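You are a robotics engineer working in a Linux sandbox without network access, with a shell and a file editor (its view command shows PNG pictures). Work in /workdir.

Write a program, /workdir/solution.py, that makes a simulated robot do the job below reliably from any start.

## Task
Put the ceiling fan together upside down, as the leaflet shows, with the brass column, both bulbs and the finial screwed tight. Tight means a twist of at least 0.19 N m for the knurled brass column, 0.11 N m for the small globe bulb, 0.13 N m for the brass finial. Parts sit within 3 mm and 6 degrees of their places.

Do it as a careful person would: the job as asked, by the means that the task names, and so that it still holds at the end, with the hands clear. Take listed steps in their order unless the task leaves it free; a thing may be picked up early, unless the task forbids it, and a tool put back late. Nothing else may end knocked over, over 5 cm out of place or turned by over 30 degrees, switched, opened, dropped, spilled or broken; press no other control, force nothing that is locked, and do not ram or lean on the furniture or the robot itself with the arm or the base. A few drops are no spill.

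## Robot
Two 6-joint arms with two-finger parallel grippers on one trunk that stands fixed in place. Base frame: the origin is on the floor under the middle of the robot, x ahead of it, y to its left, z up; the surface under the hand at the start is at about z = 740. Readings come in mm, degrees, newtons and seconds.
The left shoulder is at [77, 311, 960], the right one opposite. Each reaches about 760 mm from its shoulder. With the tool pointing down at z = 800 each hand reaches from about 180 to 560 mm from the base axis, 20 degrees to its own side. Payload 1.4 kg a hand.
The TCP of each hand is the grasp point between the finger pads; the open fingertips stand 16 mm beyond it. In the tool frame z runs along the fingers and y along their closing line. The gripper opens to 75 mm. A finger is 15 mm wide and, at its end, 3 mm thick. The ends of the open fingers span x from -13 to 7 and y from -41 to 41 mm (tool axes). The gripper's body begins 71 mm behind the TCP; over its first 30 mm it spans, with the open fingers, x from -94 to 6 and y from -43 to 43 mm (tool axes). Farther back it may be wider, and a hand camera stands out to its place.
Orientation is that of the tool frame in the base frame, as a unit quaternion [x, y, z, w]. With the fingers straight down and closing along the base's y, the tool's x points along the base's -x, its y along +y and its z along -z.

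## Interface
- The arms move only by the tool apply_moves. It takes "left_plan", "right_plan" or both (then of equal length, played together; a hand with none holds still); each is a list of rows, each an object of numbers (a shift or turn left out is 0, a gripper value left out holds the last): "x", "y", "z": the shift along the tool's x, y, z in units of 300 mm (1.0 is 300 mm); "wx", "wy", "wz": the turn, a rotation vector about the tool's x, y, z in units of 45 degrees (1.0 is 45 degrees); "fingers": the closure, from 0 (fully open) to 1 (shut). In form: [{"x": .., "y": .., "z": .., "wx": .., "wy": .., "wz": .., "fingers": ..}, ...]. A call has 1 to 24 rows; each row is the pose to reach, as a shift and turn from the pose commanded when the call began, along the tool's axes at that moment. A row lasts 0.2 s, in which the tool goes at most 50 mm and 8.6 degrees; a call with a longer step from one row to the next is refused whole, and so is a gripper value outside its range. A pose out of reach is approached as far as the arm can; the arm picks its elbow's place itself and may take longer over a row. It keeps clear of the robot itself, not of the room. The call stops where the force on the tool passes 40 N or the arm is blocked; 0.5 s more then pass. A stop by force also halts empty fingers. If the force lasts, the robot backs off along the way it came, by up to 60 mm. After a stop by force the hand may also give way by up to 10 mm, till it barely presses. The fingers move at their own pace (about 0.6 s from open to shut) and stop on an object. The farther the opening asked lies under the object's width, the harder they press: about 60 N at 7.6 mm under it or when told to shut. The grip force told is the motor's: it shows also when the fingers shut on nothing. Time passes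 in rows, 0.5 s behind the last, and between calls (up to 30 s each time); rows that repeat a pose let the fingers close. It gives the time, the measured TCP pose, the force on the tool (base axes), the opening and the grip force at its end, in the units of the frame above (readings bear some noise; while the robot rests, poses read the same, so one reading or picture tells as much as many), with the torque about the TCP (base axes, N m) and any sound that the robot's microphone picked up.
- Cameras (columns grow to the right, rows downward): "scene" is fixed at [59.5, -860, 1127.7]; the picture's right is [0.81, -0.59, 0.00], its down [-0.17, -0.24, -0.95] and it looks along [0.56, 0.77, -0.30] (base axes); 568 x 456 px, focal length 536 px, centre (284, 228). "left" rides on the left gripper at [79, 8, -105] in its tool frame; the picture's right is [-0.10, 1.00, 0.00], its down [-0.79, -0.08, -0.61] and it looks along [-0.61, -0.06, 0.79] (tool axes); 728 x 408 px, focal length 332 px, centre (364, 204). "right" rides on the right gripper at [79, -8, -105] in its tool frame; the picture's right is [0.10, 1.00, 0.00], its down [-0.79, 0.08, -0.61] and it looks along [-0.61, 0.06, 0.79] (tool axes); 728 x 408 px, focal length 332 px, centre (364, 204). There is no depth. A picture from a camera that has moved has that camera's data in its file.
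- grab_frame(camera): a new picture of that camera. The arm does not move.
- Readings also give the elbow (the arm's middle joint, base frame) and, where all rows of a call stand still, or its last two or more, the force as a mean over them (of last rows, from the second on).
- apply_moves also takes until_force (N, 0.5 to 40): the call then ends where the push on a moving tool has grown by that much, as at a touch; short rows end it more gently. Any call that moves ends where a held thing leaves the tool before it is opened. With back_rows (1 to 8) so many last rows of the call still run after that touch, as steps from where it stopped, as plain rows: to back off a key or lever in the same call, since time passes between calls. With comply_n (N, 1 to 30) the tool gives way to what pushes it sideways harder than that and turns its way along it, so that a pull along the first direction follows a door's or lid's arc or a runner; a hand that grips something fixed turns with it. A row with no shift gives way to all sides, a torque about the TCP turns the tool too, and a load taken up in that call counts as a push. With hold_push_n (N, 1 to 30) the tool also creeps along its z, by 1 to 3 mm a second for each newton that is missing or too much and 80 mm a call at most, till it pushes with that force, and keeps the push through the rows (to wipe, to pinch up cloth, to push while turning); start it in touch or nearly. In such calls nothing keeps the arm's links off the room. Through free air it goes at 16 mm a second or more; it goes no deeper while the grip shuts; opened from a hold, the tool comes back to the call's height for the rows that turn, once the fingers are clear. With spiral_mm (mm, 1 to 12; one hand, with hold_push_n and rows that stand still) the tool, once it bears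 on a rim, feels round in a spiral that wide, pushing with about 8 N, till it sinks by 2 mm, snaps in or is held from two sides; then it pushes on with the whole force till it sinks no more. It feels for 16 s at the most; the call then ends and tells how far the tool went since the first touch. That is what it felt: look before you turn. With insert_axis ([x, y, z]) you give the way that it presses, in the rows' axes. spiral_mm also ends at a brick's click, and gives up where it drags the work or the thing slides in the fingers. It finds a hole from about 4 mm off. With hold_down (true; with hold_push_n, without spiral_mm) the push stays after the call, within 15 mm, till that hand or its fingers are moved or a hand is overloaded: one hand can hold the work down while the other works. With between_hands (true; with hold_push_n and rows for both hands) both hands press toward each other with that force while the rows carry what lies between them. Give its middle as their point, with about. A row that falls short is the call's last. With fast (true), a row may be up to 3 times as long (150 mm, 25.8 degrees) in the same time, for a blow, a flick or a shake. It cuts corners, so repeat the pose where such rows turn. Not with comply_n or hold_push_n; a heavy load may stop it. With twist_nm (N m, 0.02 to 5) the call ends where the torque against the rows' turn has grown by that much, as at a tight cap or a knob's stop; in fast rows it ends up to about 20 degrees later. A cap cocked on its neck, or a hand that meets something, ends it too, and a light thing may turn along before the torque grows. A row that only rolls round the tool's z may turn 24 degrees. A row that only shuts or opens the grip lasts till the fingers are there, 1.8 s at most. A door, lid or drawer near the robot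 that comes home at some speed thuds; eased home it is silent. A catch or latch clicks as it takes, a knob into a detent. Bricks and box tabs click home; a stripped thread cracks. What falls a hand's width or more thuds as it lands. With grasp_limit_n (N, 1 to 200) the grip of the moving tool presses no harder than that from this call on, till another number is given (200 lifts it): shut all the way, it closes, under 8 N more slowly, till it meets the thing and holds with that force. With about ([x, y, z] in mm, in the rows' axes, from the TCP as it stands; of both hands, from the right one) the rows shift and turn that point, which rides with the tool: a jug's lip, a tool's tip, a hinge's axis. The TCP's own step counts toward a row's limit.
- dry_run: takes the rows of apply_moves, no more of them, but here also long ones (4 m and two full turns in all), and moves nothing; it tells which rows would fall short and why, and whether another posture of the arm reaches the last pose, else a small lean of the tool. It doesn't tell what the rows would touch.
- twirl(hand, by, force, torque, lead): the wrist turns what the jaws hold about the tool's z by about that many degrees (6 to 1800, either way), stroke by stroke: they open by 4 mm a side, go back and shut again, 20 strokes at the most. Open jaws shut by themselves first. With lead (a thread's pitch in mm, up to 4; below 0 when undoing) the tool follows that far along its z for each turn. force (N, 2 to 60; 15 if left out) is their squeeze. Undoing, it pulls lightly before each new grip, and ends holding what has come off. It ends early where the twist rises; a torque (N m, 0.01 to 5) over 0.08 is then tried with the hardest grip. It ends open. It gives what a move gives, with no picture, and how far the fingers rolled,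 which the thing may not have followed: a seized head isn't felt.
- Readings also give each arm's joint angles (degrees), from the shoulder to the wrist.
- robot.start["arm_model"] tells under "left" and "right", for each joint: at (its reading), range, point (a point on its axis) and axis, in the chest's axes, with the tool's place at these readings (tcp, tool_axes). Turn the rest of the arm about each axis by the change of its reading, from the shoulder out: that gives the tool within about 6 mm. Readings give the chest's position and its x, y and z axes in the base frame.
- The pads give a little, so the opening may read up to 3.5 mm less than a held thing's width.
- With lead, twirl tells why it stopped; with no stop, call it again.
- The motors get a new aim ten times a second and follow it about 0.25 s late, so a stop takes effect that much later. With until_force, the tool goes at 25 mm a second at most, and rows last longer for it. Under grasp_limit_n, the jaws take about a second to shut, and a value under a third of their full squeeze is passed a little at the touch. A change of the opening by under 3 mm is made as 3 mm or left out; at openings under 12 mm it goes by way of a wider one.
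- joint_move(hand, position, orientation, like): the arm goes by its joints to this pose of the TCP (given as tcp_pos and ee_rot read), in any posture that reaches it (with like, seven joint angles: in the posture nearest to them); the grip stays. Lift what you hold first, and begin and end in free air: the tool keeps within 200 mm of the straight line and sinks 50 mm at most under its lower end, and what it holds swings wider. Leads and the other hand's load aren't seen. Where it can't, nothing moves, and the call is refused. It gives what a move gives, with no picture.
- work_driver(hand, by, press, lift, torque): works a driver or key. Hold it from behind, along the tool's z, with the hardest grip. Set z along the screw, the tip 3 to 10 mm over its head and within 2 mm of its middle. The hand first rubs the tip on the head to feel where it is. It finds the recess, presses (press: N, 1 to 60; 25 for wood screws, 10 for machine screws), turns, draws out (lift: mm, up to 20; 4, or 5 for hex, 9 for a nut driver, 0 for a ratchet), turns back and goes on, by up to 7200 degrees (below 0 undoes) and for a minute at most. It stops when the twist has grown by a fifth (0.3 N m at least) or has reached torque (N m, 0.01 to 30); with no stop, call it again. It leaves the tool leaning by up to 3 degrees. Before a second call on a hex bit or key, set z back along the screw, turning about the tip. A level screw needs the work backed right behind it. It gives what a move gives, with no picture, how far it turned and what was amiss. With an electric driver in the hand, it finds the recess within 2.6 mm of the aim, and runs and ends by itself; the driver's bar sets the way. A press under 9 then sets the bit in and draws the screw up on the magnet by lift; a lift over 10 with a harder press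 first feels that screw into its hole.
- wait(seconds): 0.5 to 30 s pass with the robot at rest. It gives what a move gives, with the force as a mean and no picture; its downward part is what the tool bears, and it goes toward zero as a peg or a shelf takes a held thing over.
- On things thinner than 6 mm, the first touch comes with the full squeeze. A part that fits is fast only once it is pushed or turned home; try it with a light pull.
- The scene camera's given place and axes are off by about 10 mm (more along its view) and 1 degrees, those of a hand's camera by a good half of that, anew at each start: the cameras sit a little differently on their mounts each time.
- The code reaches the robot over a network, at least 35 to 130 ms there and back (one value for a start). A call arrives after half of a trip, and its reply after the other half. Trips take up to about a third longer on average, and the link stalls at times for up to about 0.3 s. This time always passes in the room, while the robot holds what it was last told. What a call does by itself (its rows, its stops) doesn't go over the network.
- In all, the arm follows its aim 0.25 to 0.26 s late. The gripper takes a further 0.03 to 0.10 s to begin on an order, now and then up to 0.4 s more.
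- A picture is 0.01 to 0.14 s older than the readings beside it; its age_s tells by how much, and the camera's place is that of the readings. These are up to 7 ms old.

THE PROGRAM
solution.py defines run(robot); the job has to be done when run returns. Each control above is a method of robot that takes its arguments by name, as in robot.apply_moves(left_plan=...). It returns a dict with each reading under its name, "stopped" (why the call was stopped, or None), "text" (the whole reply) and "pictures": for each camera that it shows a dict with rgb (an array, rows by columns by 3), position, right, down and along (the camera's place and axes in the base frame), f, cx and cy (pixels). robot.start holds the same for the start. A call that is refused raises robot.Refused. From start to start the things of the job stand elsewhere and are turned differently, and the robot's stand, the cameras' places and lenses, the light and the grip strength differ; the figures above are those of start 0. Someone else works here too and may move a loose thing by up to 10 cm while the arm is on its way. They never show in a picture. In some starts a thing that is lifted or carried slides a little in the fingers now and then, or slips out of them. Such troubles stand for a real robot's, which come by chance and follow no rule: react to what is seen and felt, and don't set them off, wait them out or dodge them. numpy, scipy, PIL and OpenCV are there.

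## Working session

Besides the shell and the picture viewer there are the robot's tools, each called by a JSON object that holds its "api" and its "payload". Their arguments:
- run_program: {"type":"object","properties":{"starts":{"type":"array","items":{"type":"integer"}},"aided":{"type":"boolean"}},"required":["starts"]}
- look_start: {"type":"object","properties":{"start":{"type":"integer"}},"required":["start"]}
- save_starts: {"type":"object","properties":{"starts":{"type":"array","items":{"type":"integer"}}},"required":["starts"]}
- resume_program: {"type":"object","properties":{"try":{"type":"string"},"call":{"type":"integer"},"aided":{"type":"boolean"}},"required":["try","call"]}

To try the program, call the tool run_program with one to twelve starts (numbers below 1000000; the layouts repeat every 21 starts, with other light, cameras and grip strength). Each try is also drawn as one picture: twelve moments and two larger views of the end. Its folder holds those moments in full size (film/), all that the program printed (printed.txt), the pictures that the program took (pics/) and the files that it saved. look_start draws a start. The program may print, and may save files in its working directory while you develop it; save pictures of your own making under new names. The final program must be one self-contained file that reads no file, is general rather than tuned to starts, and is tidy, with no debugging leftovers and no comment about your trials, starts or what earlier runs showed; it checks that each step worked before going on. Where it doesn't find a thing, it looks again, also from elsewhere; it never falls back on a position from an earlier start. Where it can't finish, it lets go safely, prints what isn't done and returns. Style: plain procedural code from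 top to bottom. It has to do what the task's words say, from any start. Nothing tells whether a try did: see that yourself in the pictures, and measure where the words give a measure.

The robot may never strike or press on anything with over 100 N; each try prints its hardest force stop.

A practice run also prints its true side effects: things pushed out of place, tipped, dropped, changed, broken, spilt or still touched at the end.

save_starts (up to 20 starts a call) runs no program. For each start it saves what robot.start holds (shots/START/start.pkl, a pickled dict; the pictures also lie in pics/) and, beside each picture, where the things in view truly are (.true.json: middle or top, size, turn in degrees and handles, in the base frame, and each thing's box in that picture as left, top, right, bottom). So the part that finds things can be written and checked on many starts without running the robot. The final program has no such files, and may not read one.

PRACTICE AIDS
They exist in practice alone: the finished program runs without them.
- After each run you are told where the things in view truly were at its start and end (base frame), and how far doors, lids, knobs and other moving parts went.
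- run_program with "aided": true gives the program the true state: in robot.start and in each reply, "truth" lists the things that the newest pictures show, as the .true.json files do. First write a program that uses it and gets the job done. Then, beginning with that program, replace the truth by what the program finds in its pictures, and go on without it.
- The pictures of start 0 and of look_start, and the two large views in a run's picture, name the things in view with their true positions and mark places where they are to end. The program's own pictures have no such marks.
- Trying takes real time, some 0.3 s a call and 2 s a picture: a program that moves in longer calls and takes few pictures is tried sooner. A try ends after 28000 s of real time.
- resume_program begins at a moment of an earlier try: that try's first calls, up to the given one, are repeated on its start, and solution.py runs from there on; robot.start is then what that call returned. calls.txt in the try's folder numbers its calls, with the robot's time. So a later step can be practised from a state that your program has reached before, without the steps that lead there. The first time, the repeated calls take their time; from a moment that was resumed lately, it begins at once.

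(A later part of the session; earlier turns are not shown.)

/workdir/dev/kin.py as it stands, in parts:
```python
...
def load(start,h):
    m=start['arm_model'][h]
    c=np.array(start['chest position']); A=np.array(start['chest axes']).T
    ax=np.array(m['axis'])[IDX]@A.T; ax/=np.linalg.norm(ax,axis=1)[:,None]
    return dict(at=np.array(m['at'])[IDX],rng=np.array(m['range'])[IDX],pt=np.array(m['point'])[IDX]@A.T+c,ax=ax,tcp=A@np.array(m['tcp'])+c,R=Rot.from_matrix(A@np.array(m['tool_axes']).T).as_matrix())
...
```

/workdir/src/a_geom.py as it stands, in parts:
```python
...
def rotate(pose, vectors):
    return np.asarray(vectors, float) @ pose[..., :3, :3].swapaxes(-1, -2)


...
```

```bash
cd /workdir; sed -n 925,1082p solution.py; sed -n 1678,1795p solution.py; sed -n 2090,2251p solution.py
```

```text
    part = np.arange(1, count + 1)[:, None] / count
    return shift(way * part) @ turn(swing * part, a[:3, 3]) @ a


def route(hand, goal):
    """A path of postures to the goal that keeps clear of everything, by a lazily checked road map."""
    scene, ends = scene_of(arm=other_hand(hand)), np.array([job.angles[hand], goal])
    room = clearance(hand, ends, scene)
    tools = true_links(hand, ends)[:, 6]
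    lifted = angles_for(hand, shift(np.outer([25, 50, 90, 150], Z))[:, None] @ tools)
    lifted = np.vstack([*lifted, *(ends - np.outer([6, 15, 30], np.eye(6)[1])[:, None])])
    steps = np.vstack([far * toward(np.arange(0, 360, 45)) + up * Z for far in (35, 75) for up in (0, 10, 100)])
    aside = np.vstack(angles_for(hand, shift(steps)[:, None] @ tools))
    dice = np.random.default_rng(0)
    around = ends[0] + dice.random((160, 1)) * (ends[1] - ends[0]) + dice.normal(size=(160, 6)) * 18 - [0, 18, 0, 0, 0, 0]
    nodes, checked = ends, {}
    for more, wanted in ((ends[:0], 20), (lifted, 20), (around[:40], 20), (aside, 20), (around[40:], 20), (ends[:0], 6)):
        more = more[leeway(more) > -5].clip(LOWEST, HIGHEST)
        nodes = np.vstack([nodes, more[clearance(hand, more, scene) > 15] if len(more) else more])
        costs = 10 + length((nodes[:, None] - nodes) * [1.5, 1.5, 1.2, 0.7, 0.7, 0.5])
        for _ in range(2 * len(nodes)):
            for a, b in [pair for pair, least in checked.items() if least < wanted]:
                costs[a, b] = costs[b, a] = np.inf
            before = dijkstra(costs, indices=1, return_predecessors=True)[1]
            if before[0] < 0:
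                break
            stops = [0]
            while stops[-1] != 1:
                stops.append(before[stops[-1]])
            for pair in zip(stops, stops[1:]):
                if pair not in checked:
                    path = between(*nodes[list(pair)], 2.5)
                    away = length(true_links(hand, path)[:, None, 6, :3, 3] - tools[:, :3, 3])
                    rooms = clearance(hand, path, scene, reach=20)
                    checked[pair] = np.where(rooms < (room - 2 + 0.15 * away).min(1), rooms, 20).min()
                if checked[pair] < wanted:
                    break
            else:
                return nodes[stops[1:]]
    raise Failed("no free way for the %s arm" % hand)


# ---------------------------------------------------------------- moving the soft arms
# A joint is a spring with friction, so its aim has to lead the wanted angle: by the friction
# in the direction of motion, by its speed, and by the torque that it is to give.

STIFFNESS = np.array([1.4, 1.4, 1.4, 0.175, 0.175, 0.175])      # N m per degree
FRICTION = np.array([0.5, 0.05, 0.3, 0.65, 0.62, 0.6])          # degrees
LOAD_FRICTION = np.array([0, 0.155, 0.13, 0.15, 0.15, 0])       # degrees per N m
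SAG = np.array([0, -0.15, -0.2, 0.1, 0, 0])                     # degrees
LEAD = np.array([0.06, 0.06, 0.06, 0.18, 0.2, 0.2])             # seconds
ROW = 0.2                                                       # seconds


def tool_of(hand):
    return pose_of_frame(hand)


def aim_at_rest():
    """Makes the commanded poses known again, by commanding those that the hands have. A stop changes both."""
    for hand in HANDS:
        pose = job.aims[hand] = link_poses(hand, job.angles[hand])[6]
        with suppress(job.robot.Refused):
            take_readings(job.robot.joint_move(hand=hand, position=pose[:3, 3].tolist(),
                                               like=[float(angle) for angle in job.reply[hand + "_joint angles"]],
                                               orientation=Rotation.from_matrix(pose[:3, :3]).as_quat().tolist()))


def play(hand, aims):
    """Sends joint aims as rows, adding rows where a step would be too long."""
    poses = [job.aims[hand]]
    for pose in link_poses(hand, np.clip(aims, LOWEST - [0, 0, 7, 0, 0, 0], HIGHEST))[:, 6]:
        step = six_of(inv(poses[-1]) @ pose)
        count = int(max(length(step[:3]) / 48, length(step[3:]) / 8.3)) + 1
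        poses += [poses[-1] @ nudge(step * k / count) for k in range(1, count)] + [pose]
    for first in range(1, len(poses), 24):
        rows = six_of(inv(poses[first - 1]) @ np.array(poses[first:first + 24])) / [300, 300, 300, 45, 45, 45]
        plan = [dict(zip(("x", "y", "z", "wx", "wy", "wz"), row)) for row in rows.tolist()]
        try:
            take_readings(job.robot.apply_moves(**{hand + "_plan": plan}))
        except job.robot.Refused as refusal:
            raise Failed("a move of the %s arm was refused: %s" % (hand, refusal))
        job.aims[hand] = poses[first + len(plan) - 1]
        if job.reply["stopped"] or "out of reach" in job.reply["text"]:
            reason = job.reply["stopped"] or "it fell short of its aim"
            job.berth += 12 * ("other arm" in job.reply["text"])
            aim_at_rest()
            raise Failed("the %s arm was stopped: %s" % (hand, reason))


def drive(hand, angles, push=0 * Z, twist=0.0, free=True):
    """Takes the joints through one posture a row, pressing with a force and a twist about the vertical.

    It leaves them at rest. After a free move it learns how much more lead each joint needs hereabouts.
    """
    moves = np.diff(np.vstack([job.angles[hand], angles]), axis=0)
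    sides, run = np.sign(moves.round(3)) * (np.abs(moves).sum(0) > 0.15), np.abs(moves[0])
    for k in range(1, len(sides)):
        sides[k] = np.where(sides[k], sides[k], sides[k - 1])
        run = np.abs(moves[k]) + run * (sides[k] == sides[k - 1])
    more = job.more_lead[hand] * np.exp(-np.abs(angles - job.angles[hand]) / 30)[:, None]
    poses = link_poses(hand, angles)
    torques = joint_torques(poses, poses[:, 6, :3, 3], push[..., None, :], twist * Z) - load_torques(hand, poses)
    resting = angles + torques / STIFFNESS + SAG + more.mean(1)
    friction = FRICTION + LOAD_FRICTION * np.abs(weight_torques(hand, angles)) + (more[:, 1] - more[:, 0]) / 2
    moving = resting + friction * sides
    speeds = (moves + np.vstack([moves[1:], np.zeros(6)])) / 2 / ROW
    job.more_lead[hand] = more[-1]
    play(hand, np.vstack([moving + LEAD * speeds, moving[-1], moving[-1], resting[-1]]))
    if free:
        short = (angles[-1] - job.angles[hand]).clip(-0.7, 0.7) * (run > 0.55)
        more[-1, (sides[-1] > 0) * 1, range(6)] += short * [0.6, 0.7, 0.7, 0.4, 0.4, 0.5]
        job.more_lead[hand] = more[-1].clip(-1, 1)


def follow(hand, path, pace=1.0, **options):
    """Moves through a path of postures, easing in and out."""
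    corners = np.vstack([job.angles[hand], path])
    path = np.vstack([corners[0]] + [between(a, b, 2.0) for a, b in zip(corners, corners[1:])])
    tools = link_poses(hand, path)[:, 6]
    steps = six_of(inv(tools[:-1]) @ tools[1:])
    rows = np.maximum.reduce([length(steps[:, :3]) / 34, length(steps[:, 3:]) / 6.5,
                              np.abs(np.diff(path, axis=0)).max(1) / 8])
    gone = np.r_[0, np.cumsum(rows + 1e-6)] / pace
    count = int(gone[-1]) + 2
    speed = np.minimum(np.minimum(np.arange(count) + 0.7, np.arange(count)[::-1] + 0.5) / 2, 1)
    marks = np.cumsum(speed) / speed.sum() * gone[-1]
    drive(hand, np.array([np.interp(marks, gone, joint) for joint in path.T]).T, **options)


def settle(hand, goal, joints=(0, 1, 2, 3, 4, 5)):
    """Backs these joints off and brings them to a nearby goal from above, the same way each time."""
    chosen = np.isin(range(6), joints)
    backs = np.outer([0.8, 1, 1, 0.55, 0.2, 0], [0.6, 0.8, 0.8, 1.2, 1.1, 1.1])
    drive(hand, np.where(chosen, goal - backs, job.angles[hand]))


def slide(hand, tool, pace=0.5, **options):
    """Moves the tool straight to a pose."""
    follow(hand, angles_for(hand, straight(tool_of(hand), tool)), pace, **options)


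def travel(hand, angles):
    if np.abs(angles - job.angles[hand]).max() > 0.5:
        follow(hand, route(hand, angles), free=False)


def pause(seconds=0.5):
    take_readings(job.robot.wait(seconds=seconds))


def set_fingers(hand, opening, squeeze=200):
    take_readings(job.robot.apply_moves(**{hand + "_plan": [dict(fingers=1 - opening / 75)]}, grasp_limit_n=squeeze))


def picture_from(hand):
    return prepare(job.robot.grab_frame(camera=hand)["pictures"][hand])


# ---------------------------------------------------------------- taking and laying down

def rise(hand, way, least):
    """Moves the hand along a way, by at least so much and on till it has room."""
    angles = angles_for(hand, shift(np.outer(np.arange(10, 141, 10), way)) @ tool_of(hand))
    room = clearance(hand, angles, scene_of(arm=other_hand(hand)), reach=15)
    most = np.maximum.accumulate(room)
    blocked = (leeway(angles) < -3) | (room < most.clip(0, 8) - 3) & (most > 0)
    scores = np.where(np.maximum.accumulate(blocked), -np.inf, room + np.minimum(np.arange(10, 141, 10), least))
    follow(hand, angles[:scores.argmax() + 1], 0.35, free=False)


def leave(hand):
    rise(hand, retreat(tool_of(hand)), 50)


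def tool_for(name, grasp):
    return as_gripped(name, pose_of_frame(name)) @ grasp


def approach(hand, name, grasp):
    """Brings the open fingers round a part, by way of a close look at it. Once they are round it, they turn no more."""
    park(other_hand(hand))
    aim_at_rest()
    set_fingers(hand, GRIPS[kind_of(name)].opening)
    tool = tool_for(name, grasp)
    way, pad = retreat(tool), apply(inv(grasp), GRIPS[kind_of(name)].point)
    travel(hand, angles_for(hand, shift(way * LIFTS[-1]) @ tool))
    scan(hand, name)
    if is_loose(name):
        level(name)
        moved_by, turned_by = length(six_of(inv(tool) @ tool_for(name, grasp)).reshape(2, 3))
        able = moved_by < 3 and turned_by < 6 or grasp_comfort(hand, name, pose_of_frame(name), grasp[None])[0]
        if moved_by > 15 or turned_by > 20 or not able:
            raise Failed("the %s lies otherwise than it seemed" % name)
        job.votes[name] = NO_VOTES
    tool = tool_for(name, grasp)
    for back, pace in [(18, 0.5)] + 3 * [(0, 0.3)]:
        slide(hand, shift(way * back) @ tool, pace)
        seen = look(hand, name)
        if is_loose(name) and seen.share < 0.22 and seen.amount > plain_amount(name):
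            raise Failed("the %s is not where it was" % name)
        tool = tool_for(name, grasp) if back else shift(apply(tool_for(name, grasp) - tool, pad)) @ tool
        if length((tool_of(hand) - tool)[:3, 3]) < 2.2:
            return
    if is_loose(name) and length(apply(tool_of(hand) - tool, pad)) > 7:
        raise Failed("the fingers can't get round the %s" % name)


def close_on(hand, name, squeeze=None):
    """Shuts the fingers on a part and returns its pose in the hand."""
    own = GRIPS[kind_of(name)]
    set_fingers(hand, 0, squeeze or own.squeeze)
    if not grips(hand, name):
        raise Failed("the fingers did not get the %s" % name)
    hold = inv(tool_of(hand)) @ as_gripped(name, pose_of_frame(name))
    return shift(-apply(hold, own.point) * Y) @ hold


def take(hand, name, grasp):
    """Picks a part up. The grasp counts as missed till it has worked."""
    job.missed.append(tool_for(name, grasp))
    approach(hand, name, grasp)
    if is_loose(name):
        job.taken_from = pose_of_frame(name)
    attach(name, hand, close_on(hand, name), [1.5, 0.7, 1.5, 2, 3, 2])
    job.missed.pop()
    rise(hand, Z, 40)
    check_hold(hand, name)


def posture_for(hand, name, pose):
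    """The angles at which the held part has this pose."""
    return angles_for(hand, pose @ inv(job.frames[name][1]))


def carry(hand, name, pose):
    travel(hand, posture_for(hand, name, pose))
    check_hold(hand, name)


def lay_down(hand, name, pose):
    """Lays the held part on the felt. The fingers stay round it till it has come to rest."""
    own, goal = GRIPS[kind_of(name)], as_gripped(name, pose)
    carry(hand, name, shift(35 * Z) @ goal)
    slide(hand, shift(6 * Z) @ goal @ inv(job.frames[name][1]), 0.25)
    if apply(pose_of_frame(name) - goal, own.point)[2] > 15:
        job.shunned.append(body_of(name, pose))
        raise Failed("something lies where the %s was to go" % name)
    slide(hand, shift(-1.5 * Z) @ goal @ inv(job.frames[name][1]), 0.25, push=-1.5 * Z, free=False)
    laid = shift(apply(pose_of_frame(name) - goal, own.point) * [1, 1, 0]) @ pose
    set_fingers(hand, own.width + 4)
    attach(name, *resting_place(name, inv(pose_of_frame("board")) @ laid))
    pause(1)
    set_fingers(hand, own.opening)
    look(hand, name)
    leave(hand)
    scan(hand, name)


def plan_move(name):
    """The hand, grasp and new pose with which a loose part is best moved."""
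    level(name)
    grasps, merit = moving_grasps(name)
    merits = [merit * grasp_comfort(hand, name, pose_of_frame(name), grasps) for hand in HANDS]
    return best_move(name, HANDS, grasps, merits)[1:]


def move_aside(name):
    hand, grasp, pose = plan_move(name)
    if hand is None:
        inspect(apply(pose_of_frame(name), middle_of(name)), name)
        raise Failed("the %s is out of reach" % name)
    take(hand, name, grasp)
    lay_down(hand, name, pose)



PADDLE_TURNS = {"paddle 2": (0, -84), "paddle 1": (90, -84), "paddle 3": (78, 84), "paddle 4": (114, -150)}
LAST_TURN = 139     # brings both lamps within good reach
PATIENCE = 3600     # seconds after which nothing is tried again


def clear_hands():
    """Lays down what the hands hold, and takes them out of the way."""
    for hand in HANDS:
        for name in riders(hand):
            if not grips(hand, name):
                forget(name)
                continue
            rise(hand, Z, 20)
            pose = best_move(name, [hand], inv(job.frames[name][1])[None], [np.ones(1)])[3]
            lay_down(hand, name, job.taken_from if pose is None else pose)
        if job.reply[hand + "_grasp_force"] > 2:
            set_fingers(hand, min(opening_of(hand) + 12, 75))
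        if clearance(hand, job.angles[hand], scene_of()) < 12:
            leave(hand)
    for hand in HANDS:
        park(hand)
        scan(hand)


def persist(step, *arguments):
    """Tries a step again and again, clearing the hands in between, till the same thing has gone wrong too often."""
    troubles = []
    while True:
        try:
            if troubles:
                clear_hands()
            return step(*arguments)
        except Failed as trouble:
            troubles.append(str(trouble))
            if troubles.count(str(trouble)) > 4 or len(troubles) > 14 or job.reply["t"] > PATIENCE:
                raise
            print("Trying again at %.0f s, as %s." % (job.reply["t"], trouble))


def make_ready(name):
    """Moves a part that is in the fan's way, or that could not be taken once the paddles are on."""
    for _ in range(3):
        find(name)
        level(name)
        in_way = gap_of(name, pose_of_frame(name), swept_by_fan(), 10) < 6
        if not in_way and later_comfort(name, pose_of_frame(name)) >= 0.12:
            return
        hand, grasp, pose = plan_move(name)
        if hand is None or not in_way and later_comfort(name, pose) < 0.12:
            return
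        take(hand, name, grasp)
        lay_down(hand, name, pose)


def tidy():
    for name in ORDER[4:]:
        persist(make_ready, name)


def choose_seat(name):
    own, bearing = SEATS[kind_of(name)], heading(pose_of_frame("motor")[:3, 0])
    pose = shift(own.height * Z)
    if name == "pan":
        pose = pose @ spin(Z, -90 * round(bearing / 90))
    if kind_of(name) == "bulb":
        side = np.sign(pose_of_frame("pan")[1, 1]) * (1 if name == "bulb 1" else -1)
        pose = pose @ shift(side * LAMP_AT * Y)
    job.seats[name] = (own.carrier, pose)


def is_seated(name):
    """Whether a part is down in its seat, or on its thread."""
    return (name in job.frames and job.frames[name][0] == job.seats[name][0]
            and (kind_of(name) in THREADS or offset(name)[2] < 2.3))


def put_in(name):
    """Takes a part, if need be by way of a handier spot, and seats it in the fan."""
    score, hand, grasp = best_fitting_grasp(name)
    if hand is None or score < 0.02 and plan_move(name)[0] is not None:
        move_aside(name)
        score, hand, grasp = best_fitting_grasp(name)
    if hand is None:
        raise Failed("no hand can bring the %s to its seat" % name)
    take(hand, name, grasp)
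    score, pose = best_seat_pose(hand, name, inv(job.frames[name][1]))
    if not score:
        raise Failed("the %s sits badly in the hand" % name)
    carry(hand, name, shift(SEATS[kind_of(name)].above * Z) @ pose)
    watch(other_hand(hand), name, pose)
    check_hold(hand, name, other_hand(hand))
    enter(hand, name, pose)
    if kind_of(name) not in THREADS:
        lower(hand, name)
    let_go(hand, name)
    if not is_seated(name):
        raise Failed("the %s sits too high" % name)


def fit_paddle(name, nominal):
    find(name)
    if not is_seated(name):
        shove(best_stand(name, nominal))
        put_in(name)


def fit_paddles():
    choose_site()
    bearing = heading(pose_of_frame("motor")[:3, 0])
    first = bearing + wrap(PADDLE_TURNS["paddle 2"][1] - 45 - bearing, 90)
    for name, (turned, bearing) in PADDLE_TURNS.items():
        socket = 45 + 90 * round((bearing - first - turned - 45) / 90)
        job.seats[name] = ("motor", spin(Z, socket) @ shift(SOCKET_AT, 0, SEATS["paddle"].height))
        tidy()
        persist(fit_paddle, name, job.site @ spin(Z, first + turned))
        job.done.append(name)
    tidy()
    persist(shove, job.site @ spin(Z, first + LAST_TURN))


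def fit_part(name):
    find(name)
    if not is_seated(name):
        put_in(name)
    if kind_of(name) in THREADS:
        screw_tight(name)


def sort_bulbs():
    """Makes the bulb that lies farther to the left the first, which goes into the left lamp."""
    if pose_of_frame("bulb 1")[1, 3] < pose_of_frame("bulb 2")[1, 3]:
        for table in (job.frames, job.slots, job.votes):
            table["bulb 1"], table["bulb 2"] = table["bulb 2"], table["bulb 1"]


def begin(robot):
    job.robot, job.done, job.shunned, job.seats, job.last_seen, job.aims = robot, [], [], {}, {}, {}
    job.more_lead, job.berth, job.missed = {hand: np.zeros((2, 6)) for hand in HANDS}, 0, []
    job.votes = dict.fromkeys(NAMES, NO_VOTES)
    begin_tracking(robot.start)
    aim_at_rest()


def run(robot):
    begin(robot)
    try:
        persist(survey)
        for name in NAMES:
            persist(find, name)
        sort_bulbs()
        fit_paddles()
        for name in ORDER[4:]:
            choose_seat(name)
            persist(fit_part, name)
            job.done.append(name)
    except Failed as trouble:
        print("Stopped, as %s. Not done: %s." % (trouble, ", ".join(name for name in ORDER if name not in job.done)))
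    try:
        persist(clear_hands)
    except Failed as trouble:
        print("The hands are not clear, as %s." % trouble)
```

```bash
cd /workdir; python3 - <<'E'
from PIL import Image
fs=['runs/022_start161/pics/036_left.png','runs/022_start161/pics/040_left.png','runs/022_start164/pics/098_right.png','runs/022_start164/pics/101_right.png']
W=Image.new('RGB',(1456,816))
for i,f in enumerate(fs):
    W.paste(Image.open(f).convert('RGB'),((i%2)*728,(i//2)*408))
W.save('/tmp/stops.png')
E
sed -n 20,45p runs/022_start161/calls.txt; sed -n 70,95p runs/022_start164/calls.txt
```

```text
20 45.0 s joint_move
21 45.8 s joint_move
22 46.8 s apply_moves
23 51.0 s apply_moves
24 51.1 s grab_frame
25 57.6 s apply_moves
26 57.7 s grab_frame
27 59.7 s apply_moves
28 59.7 s grab_frame
29 60.9 s apply_moves
30 63.2 s apply_moves
31 63.2 s grab_frame
32 67.5 s apply_moves
33 67.6 s grab_frame
34 70.3 s apply_moves
35 71.5 s apply_moves
36 72.3 s joint_move
37 73.1 s joint_move
38 75.1 s apply_moves
39 76.9 s apply_moves
40 77.0 s grab_frame
41 79.7 s apply_moves
42 81.5 s apply_moves
43 82.9 s apply_moves
44 84.5 s wait
45 85.4 s apply_moves
70 128.7 s joint_move
71 129.4 s joint_move
72 130.3 s apply_moves
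73 135.9 s apply_moves
74 137.4 s apply_moves
75 137.5 s grab_frame
76 143.3 s apply_moves
77 143.4 s grab_frame
78 145.3 s apply_moves
79 145.4 s grab_frame
80 146.9 s apply_moves
81 149.1 s apply_moves
82 149.1 s grab_frame
83 152.2 s apply_moves
84 152.3 s grab_frame
85 154.7 s apply_moves
86 155.9 s apply_moves
87 156.7 s joint_move
88 157.4 s joint_move
89 159.2 s apply_moves
90 161.0 s apply_moves
91 161.0 s grab_frame
92 163.5 s apply_moves
93 165.2 s apply_moves
94 166.4 s apply_moves
95 167.9 s wait
```

View /tmp/stops.png

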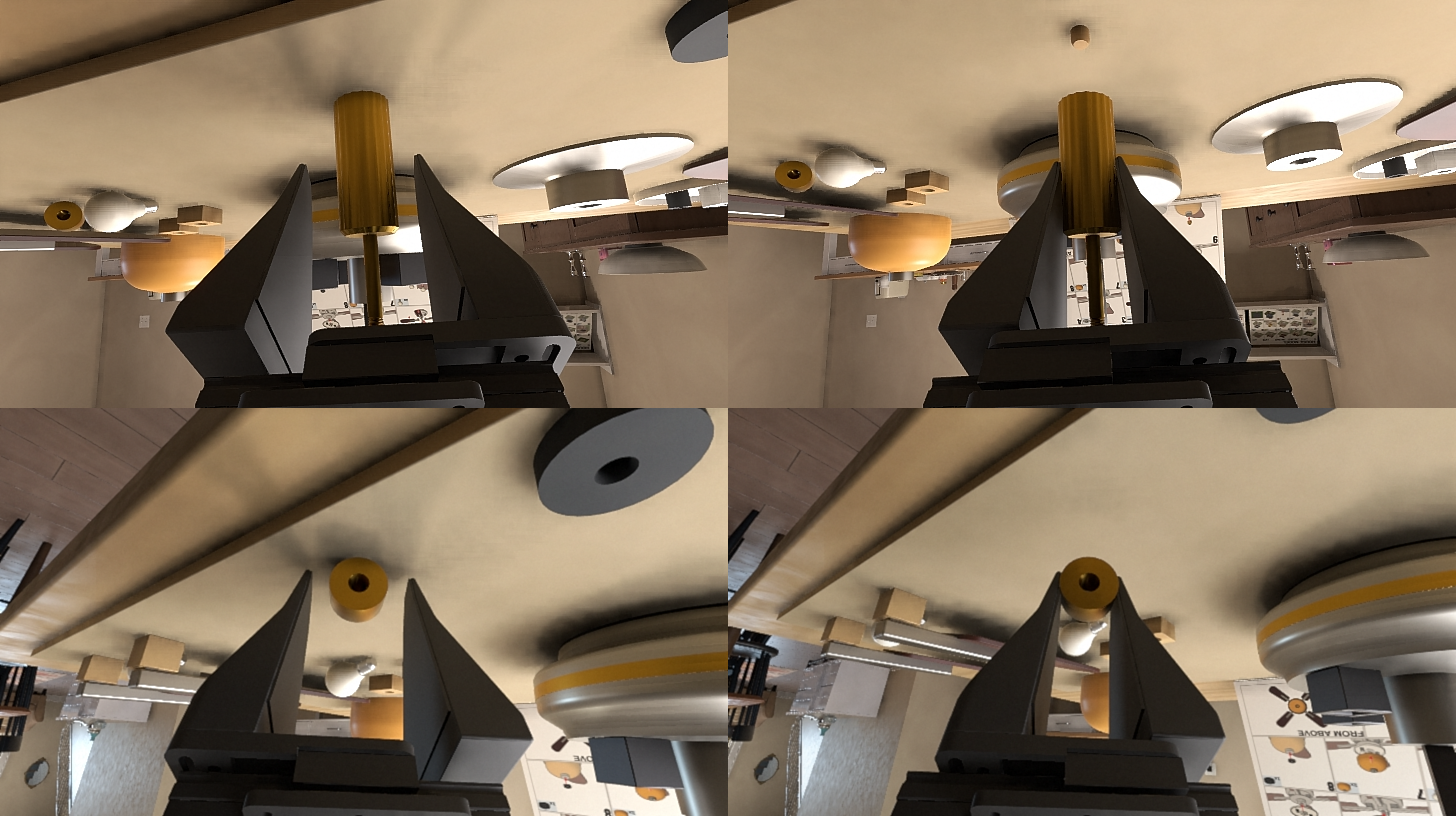

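```bash
cd /workdir; python3 - <<'E'
import glob,json
from PIL import Image
sel=[]
for s,t in ((161,71.5),(164,155.9)):
    calls=[l.split() for l in open(f'runs/022_start{s}/calls.txt')]
    grabs=[(int(c[0]),float(c[1])) for c in calls if c[3]=='grab_frame']
    pics=sorted([f for f in glob.glob(f'runs/022_start{s}/pics/*.json') if not f.split('/')[-1].startswith('000')],key=lambda f:int(f.split('/')[-1].split('_')[0]))
    print(s,len(grabs),len(pics))
    k=max(i for i,g in enumerate(grabs) if g[1]<t)
    for i in range(k-3,k+3):
        j=json.load(open(pics[i]))
        print(grabs[i],pics[i].split('/')[-1],j['position'],j['along'])
    sel+= [pics[k],pics[k+1]]
print(sel)
W=Image.new('RGB',(1456,816))
for i,f in enumerate(sel):
    W.paste(Image.open(f.replace('.json','.png')).convert('RGB'),((i%2)*728,(i//2)*408))
W.save('/tmp/stops.png')
E
```

```text
161 370 370
(26, 57.7) 034_left.json [253.4, 20.0, 835.0] [0.9664, -0.2079, -0.1512]
(28, 59.7) 036_left.json [258.5, 20.9, 818.9] [0.9591, -0.2407, -0.1487]
(31, 63.2) 040_left.json [258.2, 21.3, 857.2] [0.9591, -0.2391, -0.1521]
(33, 67.6) 042_left.json [263.3, 356.0, 852.6] [0.9829, -0.0947, -0.1575]
(40, 77.0) 051_left.json [264.6, 355.1, 850.2] [0.9822, -0.0993, -0.1594]
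(46, 85.5) 058_left.json [261.4, 355.1, 818.1] [0.9822, -0.0998, -0.1592]
164 375 375
(77, 143.4) 095_right.json [235.8, -40.3, 838.9] [0.6869, -0.6019, -0.4075]
(79, 145.4) 098_right.json [240.4, -42.9, 819.5] [0.6801, -0.6091, -0.4078]
(82, 149.1) 101_right.json [240.4, -43.6, 858.7] [0.6771, -0.6119, -0.4089]
(84, 152.3) 103_right.json [257.0, -220.6, 858.0] [0.8158, -0.3614, -0.4515]
(91, 161.0) 111_right.json [257.8, -219.2, 858.0] [0.8116, -0.3623, -0.4582]
(97, 168.9) 118_right.json [256.2, -219.7, 825.0] [0.8081, -0.3634, -0.4636]
['runs/022_start161/pics/042_left.json', 'runs/022_start161/pics/051_left.json', 'runs/022_start164/pics/103_right.json', 'runs/022_start164/pics/111_right.json']
```

View /tmp/stops.png

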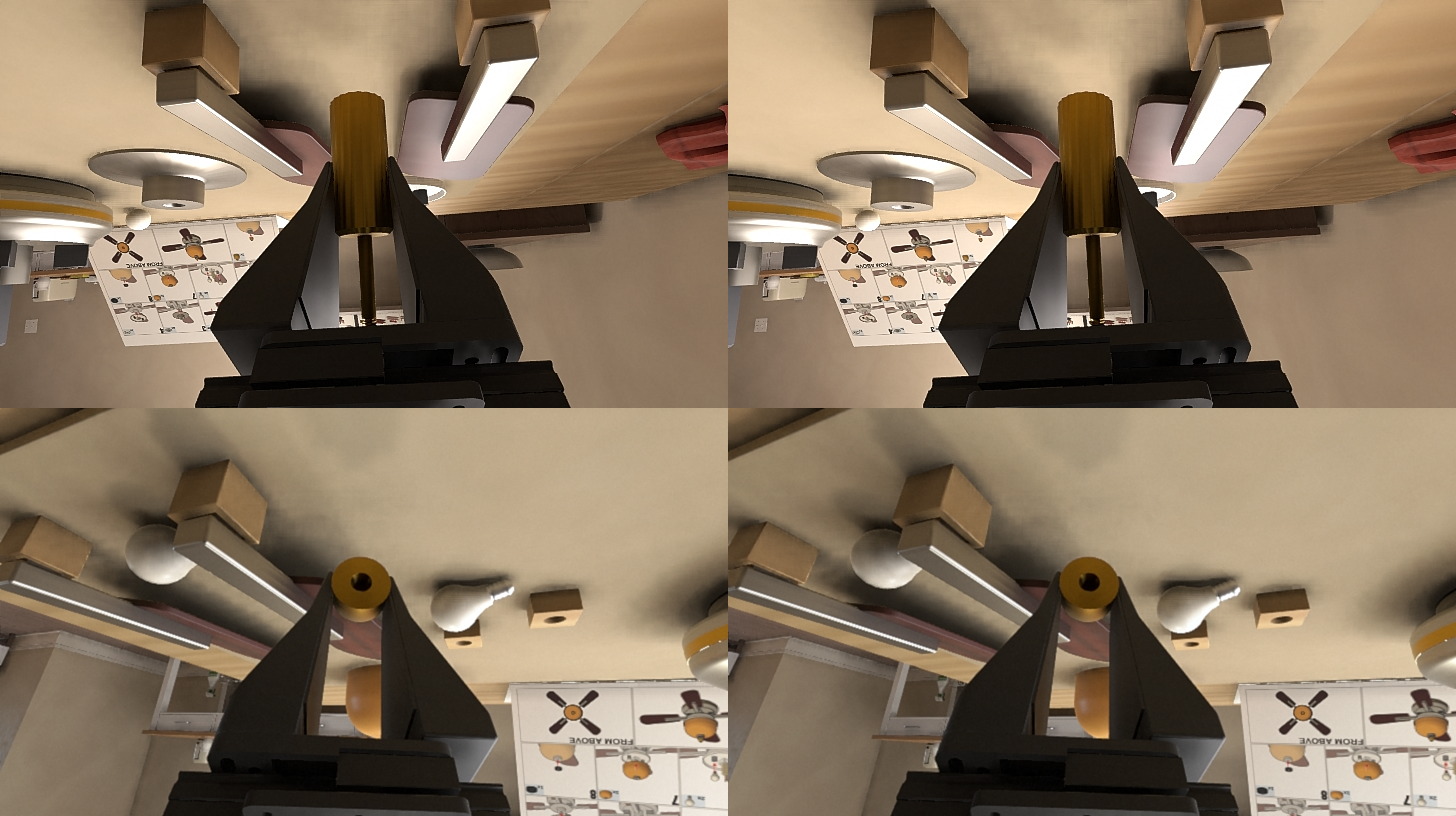

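```bash
cd /workdir; for s in $(seq 154 165); do echo "$s: $(ls runs/022_start$s/film | tr '\n' ' ')"; grep -v Trying runs/022_start$s/printed.txt | tr '\n' ' '; echo; done; sed -n 1228,1272p solution.py; sed -n 1990,2090p solution.py
```

```text
154: 00_0s.png 01_53s.png 02_109s.png 03_181s.png 04_292s.png 05_453s.png 06_626s.png 07_816s.png 08_1008s.png 09_1242s.png 10_1542s.png 11_1808s.png 
The column is tight, at about 0.33 N m. The bulb 1 is tight, at about 0.28 N m. The bulb 2 is tight, at about 0.48 N m. The finial is tight, at about 0.24 N m. 
155: 00_0s.png 01_62s.png 02_102s.png 03_166s.png 04_265s.png 05_414s.png 06_572s.png 07_797s.png 08_993s.png 09_1223s.png 10_1431s.png 11_1715s.png 
The column is tight, at about 0.32 N m. The bulb 1 is tight, at about 0.50 N m. The bulb 2 is tight, at about 0.60 N m. The finial is tight, at about 0.22 N m. 
156: 00_0s.png 01_50s.png 02_103s.png 03_166s.png 04_270s.png 05_425s.png 06_657s.png 07_810s.png 08_1002s.png 09_1238s.png 10_1525s.png 11_1821s.png 
The column is tight, at about 0.33 N m. The bulb 1 is tight, at about 0.40 N m. The bulb 2 is tight, at about 0.34 N m. The finial is tight, at about 0.27 N m. 
157: 00_0s.png 01_63s.png 02_103s.png 03_173s.png 04_281s.png 05_437s.png 06_600s.png 07_819s.png 08_1012s.png 09_1254s.png 10_1465s.png 11_1798s.png 
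The column is tight, at about 0.30 N m. The bulb 1 is tight, at about 0.36 N m. The bulb 2 is tight, at about 0.40 N m. The finial is tight, at about 0.22 N m. 
158: 00_0s.png 01_59s.png 02_112s.png 03_183s.png 04_293s.png 05_466s.png 06_643s.png 07_837s.png 08_1037s.png 09_1286s.png 10_1585s.png 11_1943s.png 
The column is tight, at about 0.31 N m. The bulb 1 is tight, at about 0.46 N m. The bulb 2 is tight, at about 0.38 N m. The finial is tight, at about 0.23 N m. 
159: 00_0s.png 01_63s.png 02_106s.png 03_180s.png 04_290s.png 05_401s.png 06_622s.png 07_811s.png 08_1005s.png 09_1239s.png 10_1446s.png 11_1698s.png 
The column is tight, at about 0.36 N m. The bulb 1 is tight, at about 0.43 N m. The bulb 2 is tight, at about 0.28 N m. The finial is tight, at about 0.26 N m. 
160: 00_0s.png 01_60s.png 02_111s.png 03_162s.png 04_260s.png 05_405s.png 06_626s.png 07_822s.png 08_1015s.png 09_1191s.png 10_1467s.png 11_1744s.png 
The column is tight, at about 0.32 N m. The bulb 1 is tight, at about 0.45 N m. The bulb 2 is tight, at about 0.31 N m. The finial is tight, at about 0.21 N m. 
161: 00_0s.png 01_58s.png 02_107s.png 03_156s.png 04_261s.png 05_411s.png 06_630s.png 07_825s.png 08_1020s.png 09_1195s.png 10_1474s.png 11_1740s.png 
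The column is tight, at about 0.33 N m. The bulb 1 is tight, at about 0.35 N m. The bulb 2 is tight, at about 0.34 N m. The finial is tight, at about 0.25 N m. 
162: 00_0s.png 01_61s.png 02_97s.png 03_171s.png 04_267s.png 05_420s.png 06_583s.png 07_800s.png 08_997s.png 09_1235s.png 10_1443s.png 11_1744s.png 
The column is tight, at about 0.39 N m. The bulb 1 is tight, at about 0.47 N m. The bulb 2 is tight, at about 0.42 N m. The finial is tight, at about 0.29 N m. 
163: 00_0s.png 01_60s.png 02_113s.png 03_169s.png 04_270s.png 05_417s.png 06_648s.png 07_848s.png 08_1046s.png 09_1225s.png 10_1505s.png 11_1811s.png 
The column is tight, at about 0.32 N m. The bulb 1 is tight, at about 0.46 N m. The bulb 2 is tight, at about 0.59 N m. The finial is tight, at about 0.26 N m. 
164: 00_0s.png 01_63s.png 02_107s.png 03_176s.png 04_282s.png 05_399s.png 06_606s.png 07_792s.png 08_981s.png 09_1213s.png 10_1420s.png 11_1726s.png 
The column is tight, at about 0.37 N m. The bulb 1 is tight, at about 0.41 N m. The bulb 2 is tight, at about 0.45 N m. The finial is tight, at about 0.26 N m. 
165: 00_0s.png 01_61s.png 02_101s.png 03_181s.png 04_291s.png 05_411s.png 06_638s.png 07_841s.png 08_1041s.png 09_1289s.png 10_1504s.png 11_1810s.png 
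The column is tight, at about 0.35 N m. The bulb 1 is tight, at about 0.43 N m. The bulb 2 is tight, at about 0.45 N m. The finial is tight, at about 0.25 N m. 
# how deep the part then sinks freely, how far above it the way down begins, the point of the part that enters,
# how far off that may be, and the play of the seated part.
# A thread has its tight twist, the squeeze and the greatest step of turn for that, how far above the grip's point
# it is tightened, how far below that it is rolled, and how far one rolling sinks it.

def grip(point, pad, width, opening, squeeze, step, pitches):
    return SimpleNamespace(point=point, pad=np.array(pad), width=width, opening=opening, squeeze=squeeze,
                           step=step, pitches=pitches)


def seat(carrier, height, entry, depth, above, tip, slack, play):
    return SimpleNamespace(carrier=carrier, height=height, entry=entry, depth=depth, above=above, tip=tip * Z,
                           slack=slack, play=np.repeat(play, [2, 1, 2, 1]))


def thread(tight, squeeze, step, above, below, advance):
    return SimpleNamespace(tight=tight, squeeze=squeeze, step=step, above=above, below=below, advance=advance)


GRIPS = dict(motor=grip(125 * Z, (-4, 0, 3), 12, 40, 200, 90, (44, 52, 36, 60)),
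             paddle=grip(32 * X + 8 * Z, (-3, 0, 6), 17, 38, 200, 180, (-12, -16, -8, -20, -4, 0, 6, 13, 20)),
             cover=grip(26 * Z, (-3, 0, 6), 54, 72, 60, 15, (48, 54, 42, 36, 60)),
             pan=grip(18.5 * Z, (-3, 0, 5), 32, 48, 60, 90, (48, 52, 44, 56, 38)),
             column=grip(34 * Z, (-3, 0, 8), 24, 46, 60, 15, (48, 54, 42, 60, 66, 72, 78)),
             bulb=grip(38.6 * Z, (-2, 0, 4), 32, 46, 40, 15, (58, 64, 52, 70, 46)),
             shade=grip(99.5 * Z, (-1, 0, 8), 38, 60, 60, 15, (60, 64, 56, 68, 50, 72, 76)),
             washer=grip(8.8 * Z, (0, 0, 11), 34, 52, 30, 15, (46, 50, 42, 38)),
             finial=grip(11 * Z, (-1, 0, 9), 24, 42, 40, 15, (68, 62, 74, 56, 50)))
SEATS = dict(paddle=seat("motor", SOCKET_TOP + 0.8, 20.2, 20, 45, -21, 0.7, (2, 3, 2.5, 3)),
             cover=seat("motor", COLLAR_TOP, 71.4, 71, 100, 0, 1.5, (1, 0.4, 0.3, 1)),
             pan=seat("motor", 134.4, 37.6, 37, 65, 0, 0.8, (0.3, 0.4, 0.4, 2)),
             column=seat("motor", 160.3, 11.7, 2.2, 40, 0, 0.8, (0.4, 1, 0.5, 1)),
             bulb=seat("pan", 11.2, 13.2, 6.6, 38, 1, 1, (0.6, 1.5, 1, 1)),
             shade=seat("column", -22.8, 36, 36, 140, 88, 0.5, (0.4, 0.7, 1.5, 1)),
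             washer=seat("column", 81.3, 19.6, 19, 45, 0, 0.7, (0.8, 0.7, 1, 1)),
             finial=seat("column", 90.2, 10.7, 4, 35, 0, 0.8, (0.4, 1, 1, 1)))
THREADS = dict(column=thread(0.19, 200, 8, 0, 9, 1.1), bulb=thread(0.11, 45, 3, 0, 8, 1.8),
               finial=thread(0.13, 200, 8, 3.5, 2, 0.9))
ORDER = ["paddle 1", "paddle 2", "paddle 3", "paddle 4", "cover", "pan", "column", "bulb 1", "bulb 2", "shade",
         "washer", "finial"]
LIFTS = np.array([0, 25, 55])
STROKE = 21.0                           # how far a finger slides along a part that it rolls
SWING = 22.0                            # how far a hand swings round a part that it grips and turns
SITE = np.array([478, 0, FELT])         # where both arms can work round the fan's axis



def swing(hand, name, angle, **options):
    """Swings the hand round a part's axis."""
    if abs(angle) > 3:
        turns = spin(Z, np.linspace(0, angle, int(abs(angle) / 3) + 2)[1:], seat_pose(name)[:3, 3])
        follow(hand, angles_for(hand, turns @ tool_of(hand)), 0.4, free=False, **options)


def bites(hand, name):
    """Turns an entered part into its thread, and tries with a light pull whether that holds it."""
    swing(hand, name, -SWING, push=-3 * Z)
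    follow(hand, [job.angles[hand]], free=False)
    tool, height = tool_of(hand), offset(name)[2]
    slide(hand, shift(10 * Z) @ tool, 0.2, push=Z, free=False)
    look_twice(hand, name)
    if offset(name)[2] > height + 5:
        return False
    slide(hand, tool, 0.3, free=False)
    look_twice(hand, name)
    return True


def roll(hand, name, grasp):
    """Strokes a part with the left finger going out and with the right one coming back, which turns it clockwise."""
    tool = shift(-THREADS[kind_of(name)].below * Z) @ pose_of_frame(name) @ grasp
    out = unit(tool[:3, 2] * [1, 1, 0])
    places = np.r_[0, np.tile([0, 0.25, 0.75, 1, 1, 0.75, 0.25, 0], 5), 0]
    sides = np.r_[0, np.tile(np.repeat([-1, 1], 4), 5), 0]
    drive(hand, angles_for(hand, shift(np.outer(places, out) * STROKE) @ tool),
          push=3.5 * np.outer(sides, np.cross(Z, out)), free=False)


def roll_down(hand, name, grasp):
    """Rolls a part down till it is home or sinks no more."""
    advance, heights = THREADS[kind_of(name)].advance, [np.inf, offset(name)[2]]
    set_fingers(hand, GRIPS[kind_of(name)].width + 4)
    for _ in range(16):
        roll(hand, name, grasp)
        carrier, pose = job.frames[name]
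        job.frames[name] = (carrier, shift(-np.clip(heights[-1], 0, advance) * Z) @ pose)
        loosen(name, [0, 0, 0.7 * advance, 0, 0, 0])
        make_sure(hand, name)
        heights.append(offset(name)[2])
        if not 0.3 < heights[-1] < heights[-3] - 0.5 * advance:
            return


def twist_of(hand, axis):
    """The twist with which the hand is turning clockwise about an upright axis through this point."""
    lever = (tool_of(hand)[:3, 3] - axis) / 1000
    return job.reply[hand + "_torque"][2] + np.cross(lever, job.reply[hand + "_contact_force"])[2]


def tighten(hand, name, wanted, before):
    """Grips a part hard and swings it round, step by step, till it bears the wanted twist. Returns the twist reached.

    The readings are noisy, so the two highest count.
    """
    own = THREADS[kind_of(name)]
    close_on(hand, name, own.squeeze)
    tool, axis, angle, twists, reached = tool_of(hand), seat_pose(name)[:3, 3], 0.0, [0.0], 0.0
    while angle < SWING and reached < wanted:
        step = np.clip(30 * (wanted - max(twists[-1], before)), 3, own.step)
        angles = np.linspace(angle, min(angle + step, SWING), 3)[1:]
        drive(hand, angles_for(hand, spin(Z, -angles, axis) @ tool), twist=-np.clip(twists[-1], 0, wanted), free=False)
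        twists.append(twist_of(hand, axis))
        angle, reached = angles[-1], max(np.sort(twists)[-2:].mean(), max(twists) - 0.08)
    set_fingers(hand, GRIPS[kind_of(name)].width + 12)
    return reached


def screw_tight(name):
    """Screws a part down till it bears more than the tight twist. Much more than that would turn the whole fan."""
    hand, rolling, gripping = best_turning_grasp(name)
    approach(hand, name, rolling)
    tight, margin, twist = THREADS[kind_of(name)].tight, MARGIN, 0.0
    for _ in range(20):
        if twist < 0.11:
            roll_down(hand, name, rolling)
        slide(hand, pose_of_frame(name) @ gripping, 0.3)
        twist = tighten(hand, name, tight + margin, twist)
        loosen("motor", [0.5, 0.5, 0, 0, 0, 1])
        slide(hand, pose_of_frame(name) @ rolling, 0.3)
        make_sure(hand, name)
        if twist >= tight + margin:
            leave(hand)
            make_sure(hand, name)
            if offset(name)[2] > 4:
                raise Failed("the %s binds before it is home" % name)
            print("The %s is tight, at about %.2f N m." % (name, twist))
            return
        if twist > tight + 0.05:
            margin = max(margin - 0.02, 0.06)
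    raise Failed("the %s does not get tight" % name)


# ---------------------------------------------------------------- the job
# Far sockets are out of reach, so the motor is turned between the paddles. For each paddle in turn:
# how far the motor has been turned by then, and the bearing of its socket.
```

```bash
cd /workdir; python3 - <<'E'
import glob,json
from PIL import Image, ImageDraw
for s in (161,):
    calls=[l.split() for l in open(f'runs/022_start{s}/calls.txt')]
    grabs=[(int(c[0]),float(c[1])) for c in calls if c[3]=='grab_frame']
    pics=sorted([f for f in glob.glob(f'runs/022_start{s}/pics/*.json') if not f.split('/')[-1].startswith('000')],key=lambda f:int(f.split('/')[-1].split('_')[0]))
    for g,p in zip(grabs,pics):
        if 1250<g[1]<1500:
            j=json.load(open(p)); print(g,p.split('/')[-1],j['position'],j['along'])
E
```

```text
(748, 1251.8) 806_left.json [309.5, 200.2, 1012.7] [0.5631, -0.8261, -0.0229]
(749, 1252.1) 807_right.json [343.7, -86.1, 965.2] [0.9016, 0.3576, 0.2432]
(755, 1263.7) 814_right.json [502.6, -193.5, 988.4] [-0.1013, 0.9846, 0.1424]
(757, 1266.0) 816_right.json [498.3, -179.6, 945.0] [-0.0927, 0.9866, 0.1345]
(759, 1268.2) 818_right.json [500.6, -171.8, 934.0] [-0.0992, 0.9856, 0.1367]
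(764, 1282.1) 823_right.json [499.6, -170.4, 922.1] [-0.1044, 0.9843, 0.1428]
(768, 1295.1) 827_right.json [499.6, -168.2, 919.4] [-0.1058, 0.9836, 0.1461]
(772, 1308.1) 831_right.json [500.3, -169.8, 919.4] [-0.1064, 0.9836, 0.1461]
(776, 1321.0) 835_right.json [500.6, -168.2, 918.7] [-0.1087, 0.9832, 0.1462]
(787, 1338.4) 847_right.json [499.5, -172.3, 926.9] [-0.0951, 0.9868, 0.1312]
(789, 1341.3) 849_right.json [500.6, -193.6, 973.7] [-0.0923, 0.9882, 0.1229]
(795, 1350.7) 855_right.json [580.6, -411.4, 889.5] [0.9629, -0.2046, 0.1765]
(797, 1353.1) 857_right.json [598.1, -412.6, 859.6] [0.9622, -0.2004, 0.1847]
(799, 1355.2) 859_right.json [603.8, -412.2, 840.7] [0.9569, -0.226, 0.1823]
(802, 1358.9) 862_right.json [604.3, -411.6, 876.6] [0.9576, -0.2261, 0.1786]
(805, 1365.7) 865_right.json [378.9, -84.3, 1111.5] [0.7043, 0.6894, 0.1693]
(807, 1371.6) 867_left.json [249.1, 86.3, 967.8] [0.8097, -0.3266, 0.4876]
(809, 1375.6) 869_right.json [384.1, -86.6, 1026.9] [0.6913, 0.6887, 0.219]
(810, 1375.8) 870_left.json [249.3, 86.5, 967.7] [0.8099, -0.3263, 0.4876]
(812, 1378.8) 872_right.json [379.4, -86.8, 1024.5] [0.6954, 0.6884, 0.2062]
(813, 1379.1) 873_left.json [249.4, 86.7, 967.6] [0.8101, -0.3259, 0.4875]
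(823, 1400.8) 884_right.json [382.4, -84.9, 1011.4] [0.7027, 0.689, 0.1771]
(824, 1401.0) 885_left.json [249.8, 87.3, 967.4] [0.8108, -0.324, 0.4876]
(827, 1405.8) 888_right.json [382.5, -84.1, 979.4] [0.6964, 0.6913, 0.1924]
(828, 1406.1) 889_left.json [249.9, 87.4, 967.4] [0.8109, -0.3237, 0.4876]
(830, 1407.4) 891_left.json [249.9, 87.5, 967.4] [0.8109, -0.3237, 0.4876]
(831, 1407.7) 892_right.json [382.5, -84.1, 979.4] [0.6961, 0.6917, 0.1924]
(833, 1410.4) 894_left.json [250.0, 87.5, 967.4] [0.8109, -0.3235, 0.4877]
(834, 1410.6) 895_right.json [368.6, -98.2, 1025.1] [0.6963, 0.6924, 0.1889]
(840, 1421.9) 901_right.json [240.8, -322.2, 836.5] [0.9961, 0.0617, -0.064]
(842, 1426.3) 903_right.json [253.0, -322.7, 800.6] [0.9959, 0.0604, -0.0682]
(844, 1428.8) 905_right.json [260.0, -321.1, 783.1] [0.9962, 0.0593, -0.0645]
(847, 1433.4) 908_right.json [261.0, -321.4, 824.4] [0.9961, 0.0586, -0.0655]
(849, 1438.7) 910_right.json [373.8, -73.6, 1074.8] [0.7676, 0.6389, -0.0493]
(851, 1442.9) 912_left.json [383.7, 217.1, 1093.4] [0.3845, -0.9226, -0.0317]
(853, 1445.4) 914_right.json [376.5, -77.7, 1057.7] [0.7624, 0.6467, -0.019]
(854, 1445.7) 915_left.json [383.7, 217.1, 1093.5] [0.3845, -0.9226, -0.0315]
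(856, 1448.7) 917_right.json [373.8, -76.7, 1054.3] [0.7615, 0.6471, -0.0373]
(857, 1449.1) 918_left.json [383.8, 217.1, 1093.6] [0.3844, -0.9227, -0.0313]
(860, 1454.0) 921_right.json [375.5, -76.3, 1043.8] [0.7613, 0.6447, -0.0692]
(861, 1454.3) 922_left.json [383.8, 217.0, 1093.8] [0.3844, -0.9227, -0.0309]
(863, 1457.1) 924_right.json [374.7, -77.2, 1026.9] [0.7598, 0.6479, -0.0551]
(864, 1457.5) 925_left.json [383.8, 217.0, 1093.9] [0.3843, -0.9227, -0.0307]
(866, 1458.8) 927_left.json [383.8, 217.0, 1093.9] [0.3843, -0.9227, -0.0307]
(867, 1459.0) 928_right.json [374.5, -77.4, 1026.8] [0.7592, 0.6484, -0.0565]
(869, 1461.8) 930_left.json [383.9, 217.2, 1094.2] [0.3842, -0.9228, -0.0306]
(870, 1462.0) 931_right.json [361.7, -86.9, 1074.2] [0.7591, 0.6484, -0.0576]
(876, 1473.6) 938_right.json [432.3, -266.5, 947.7] [0.3225, -0.2358, -0.9167]
(878, 1478.0) 940_right.json [427.4, -261.8, 909.3] [0.3179, -0.236, -0.9183]
(880, 1480.0) 942_right.json [426.5, -261.8, 893.1] [0.3117, -0.2336, -0.921]
(883, 1484.2) 945_right.json [427.3, -262.1, 930.3] [0.3036, -0.2325, -0.924]
(886, 1491.0) 948_right.json [376.1, -70.8, 1008.2] [0.7061, 0.5745, 0.414]
(888, 1495.3) 950_left.json [383.1, 219.5, 1094.4] [0.3835, -0.9228, -0.0365]
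(890, 1498.2) 952_right.json [382.6, -71.8, 992.8] [0.67, 0.5632, 0.4835]
(891, 1498.5) 953_left.json [383.0, 219.6, 1094.3] [0.3835, -0.9228, -0.0366]
```

```bash
cd /workdir; python3 - <<'E'
import glob,json
import numpy as np
from PIL import Image, ImageDraw
W=Image.new('RGB',(4*400,3*330))
for n,s in enumerate(range(154,166)):
    calls=[l.split() for l in open(f'runs/022_start{s}/calls.txt')]
    grabs=[(int(c[0]),float(c[1])) for c in calls if c[3]=='grab_frame']
    pics=sorted([f for f in glob.glob(f'runs/022_start{s}/pics/*.json') if not f.split('/')[-1].startswith('000')],key=lambda f:int(f.split('/')[-1].split('_')[0]))
    js=[json.load(open(p)) for p in pics]
    ks=[i for i,(g,j) in enumerate(zip(grabs,js)) if g[1]>1150 and j['position'][2]>1095 and j['along'][2]>0.02 and np.hypot(j['position'][0]-478,j['position'][1])<190]
    k=ks[0]+1
    j=js[k]
    print(s,grabs[k],pics[k].split('/')[-1],j['position'],j['along'])
    P=np.array([480,0,935])-np.array(j['position'])
    u=j['cx']+j['f']*P@j['right']/(P@j['along']); v=j['cy']+j['f']*P@j['down']/(P@j['along'])
    im=Image.open(pics[k].replace('.json','.png')).convert('RGB')
    c=im.crop((int(u-150),int(v-124),int(u+150),int(v+124))).rotate(180).resize((400,330),Image.LANCZOS)
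    ImageDraw.Draw(c).text((4,4),f'{s} {grabs[k][1]:.0f}s',fill=(255,255,0))
    W.paste(c,((n%4)*400,(n//4)*330))
W.save('/tmp/bulbs.png')
E
```

```text
154 (796, 1392.1) 857_left.json [370.2, 229.1, 1032.7] [0.3515, -0.9019, 0.251]
155 (800, 1348.3) 859_left.json [278.0, 257.5, 1036.9] [0.5989, -0.7703, 0.219]
156 (839, 1444.3) 901_left.json [382.5, 242.2, 959.6] [0.3167, -0.8383, 0.4436]
157 (821, 1357.2) 880_left.json [386.4, 207.6, 962.1] [0.3234, -0.841, 0.4338]
158 (849, 1536.7) 911_left.json [371.9, 226.0, 1031.9] [0.3916, -0.8876, 0.2427]
159 (772, 1304.6) 830_left.json [317.9, 207.5, 1030.3] [0.5753, -0.7808, 0.2439]
160 (816, 1386.1) 876_left.json [331.4, 195.8, 1039.8] [0.5387, -0.8051, 0.2483]
161 (807, 1371.6) 867_left.json [249.1, 86.3, 967.8] [0.8097, -0.3266, 0.4876]
162 (764, 1340.4) 823_left.json [285.9, 242.8, 1030.6] [0.5311, -0.8068, 0.259]
163 (827, 1433.8) 888_left.json [318.6, 193.1, 1023.4] [0.5839, -0.7825, 0.2163]
164 (833, 1393.5) 892_left.json [262.4, 248.2, 1036.4] [0.5797, -0.792, 0.1916]Traceback (most recent call last):
  File "<stdin>", line 11, in <module>
IndexError: list index out of range
```

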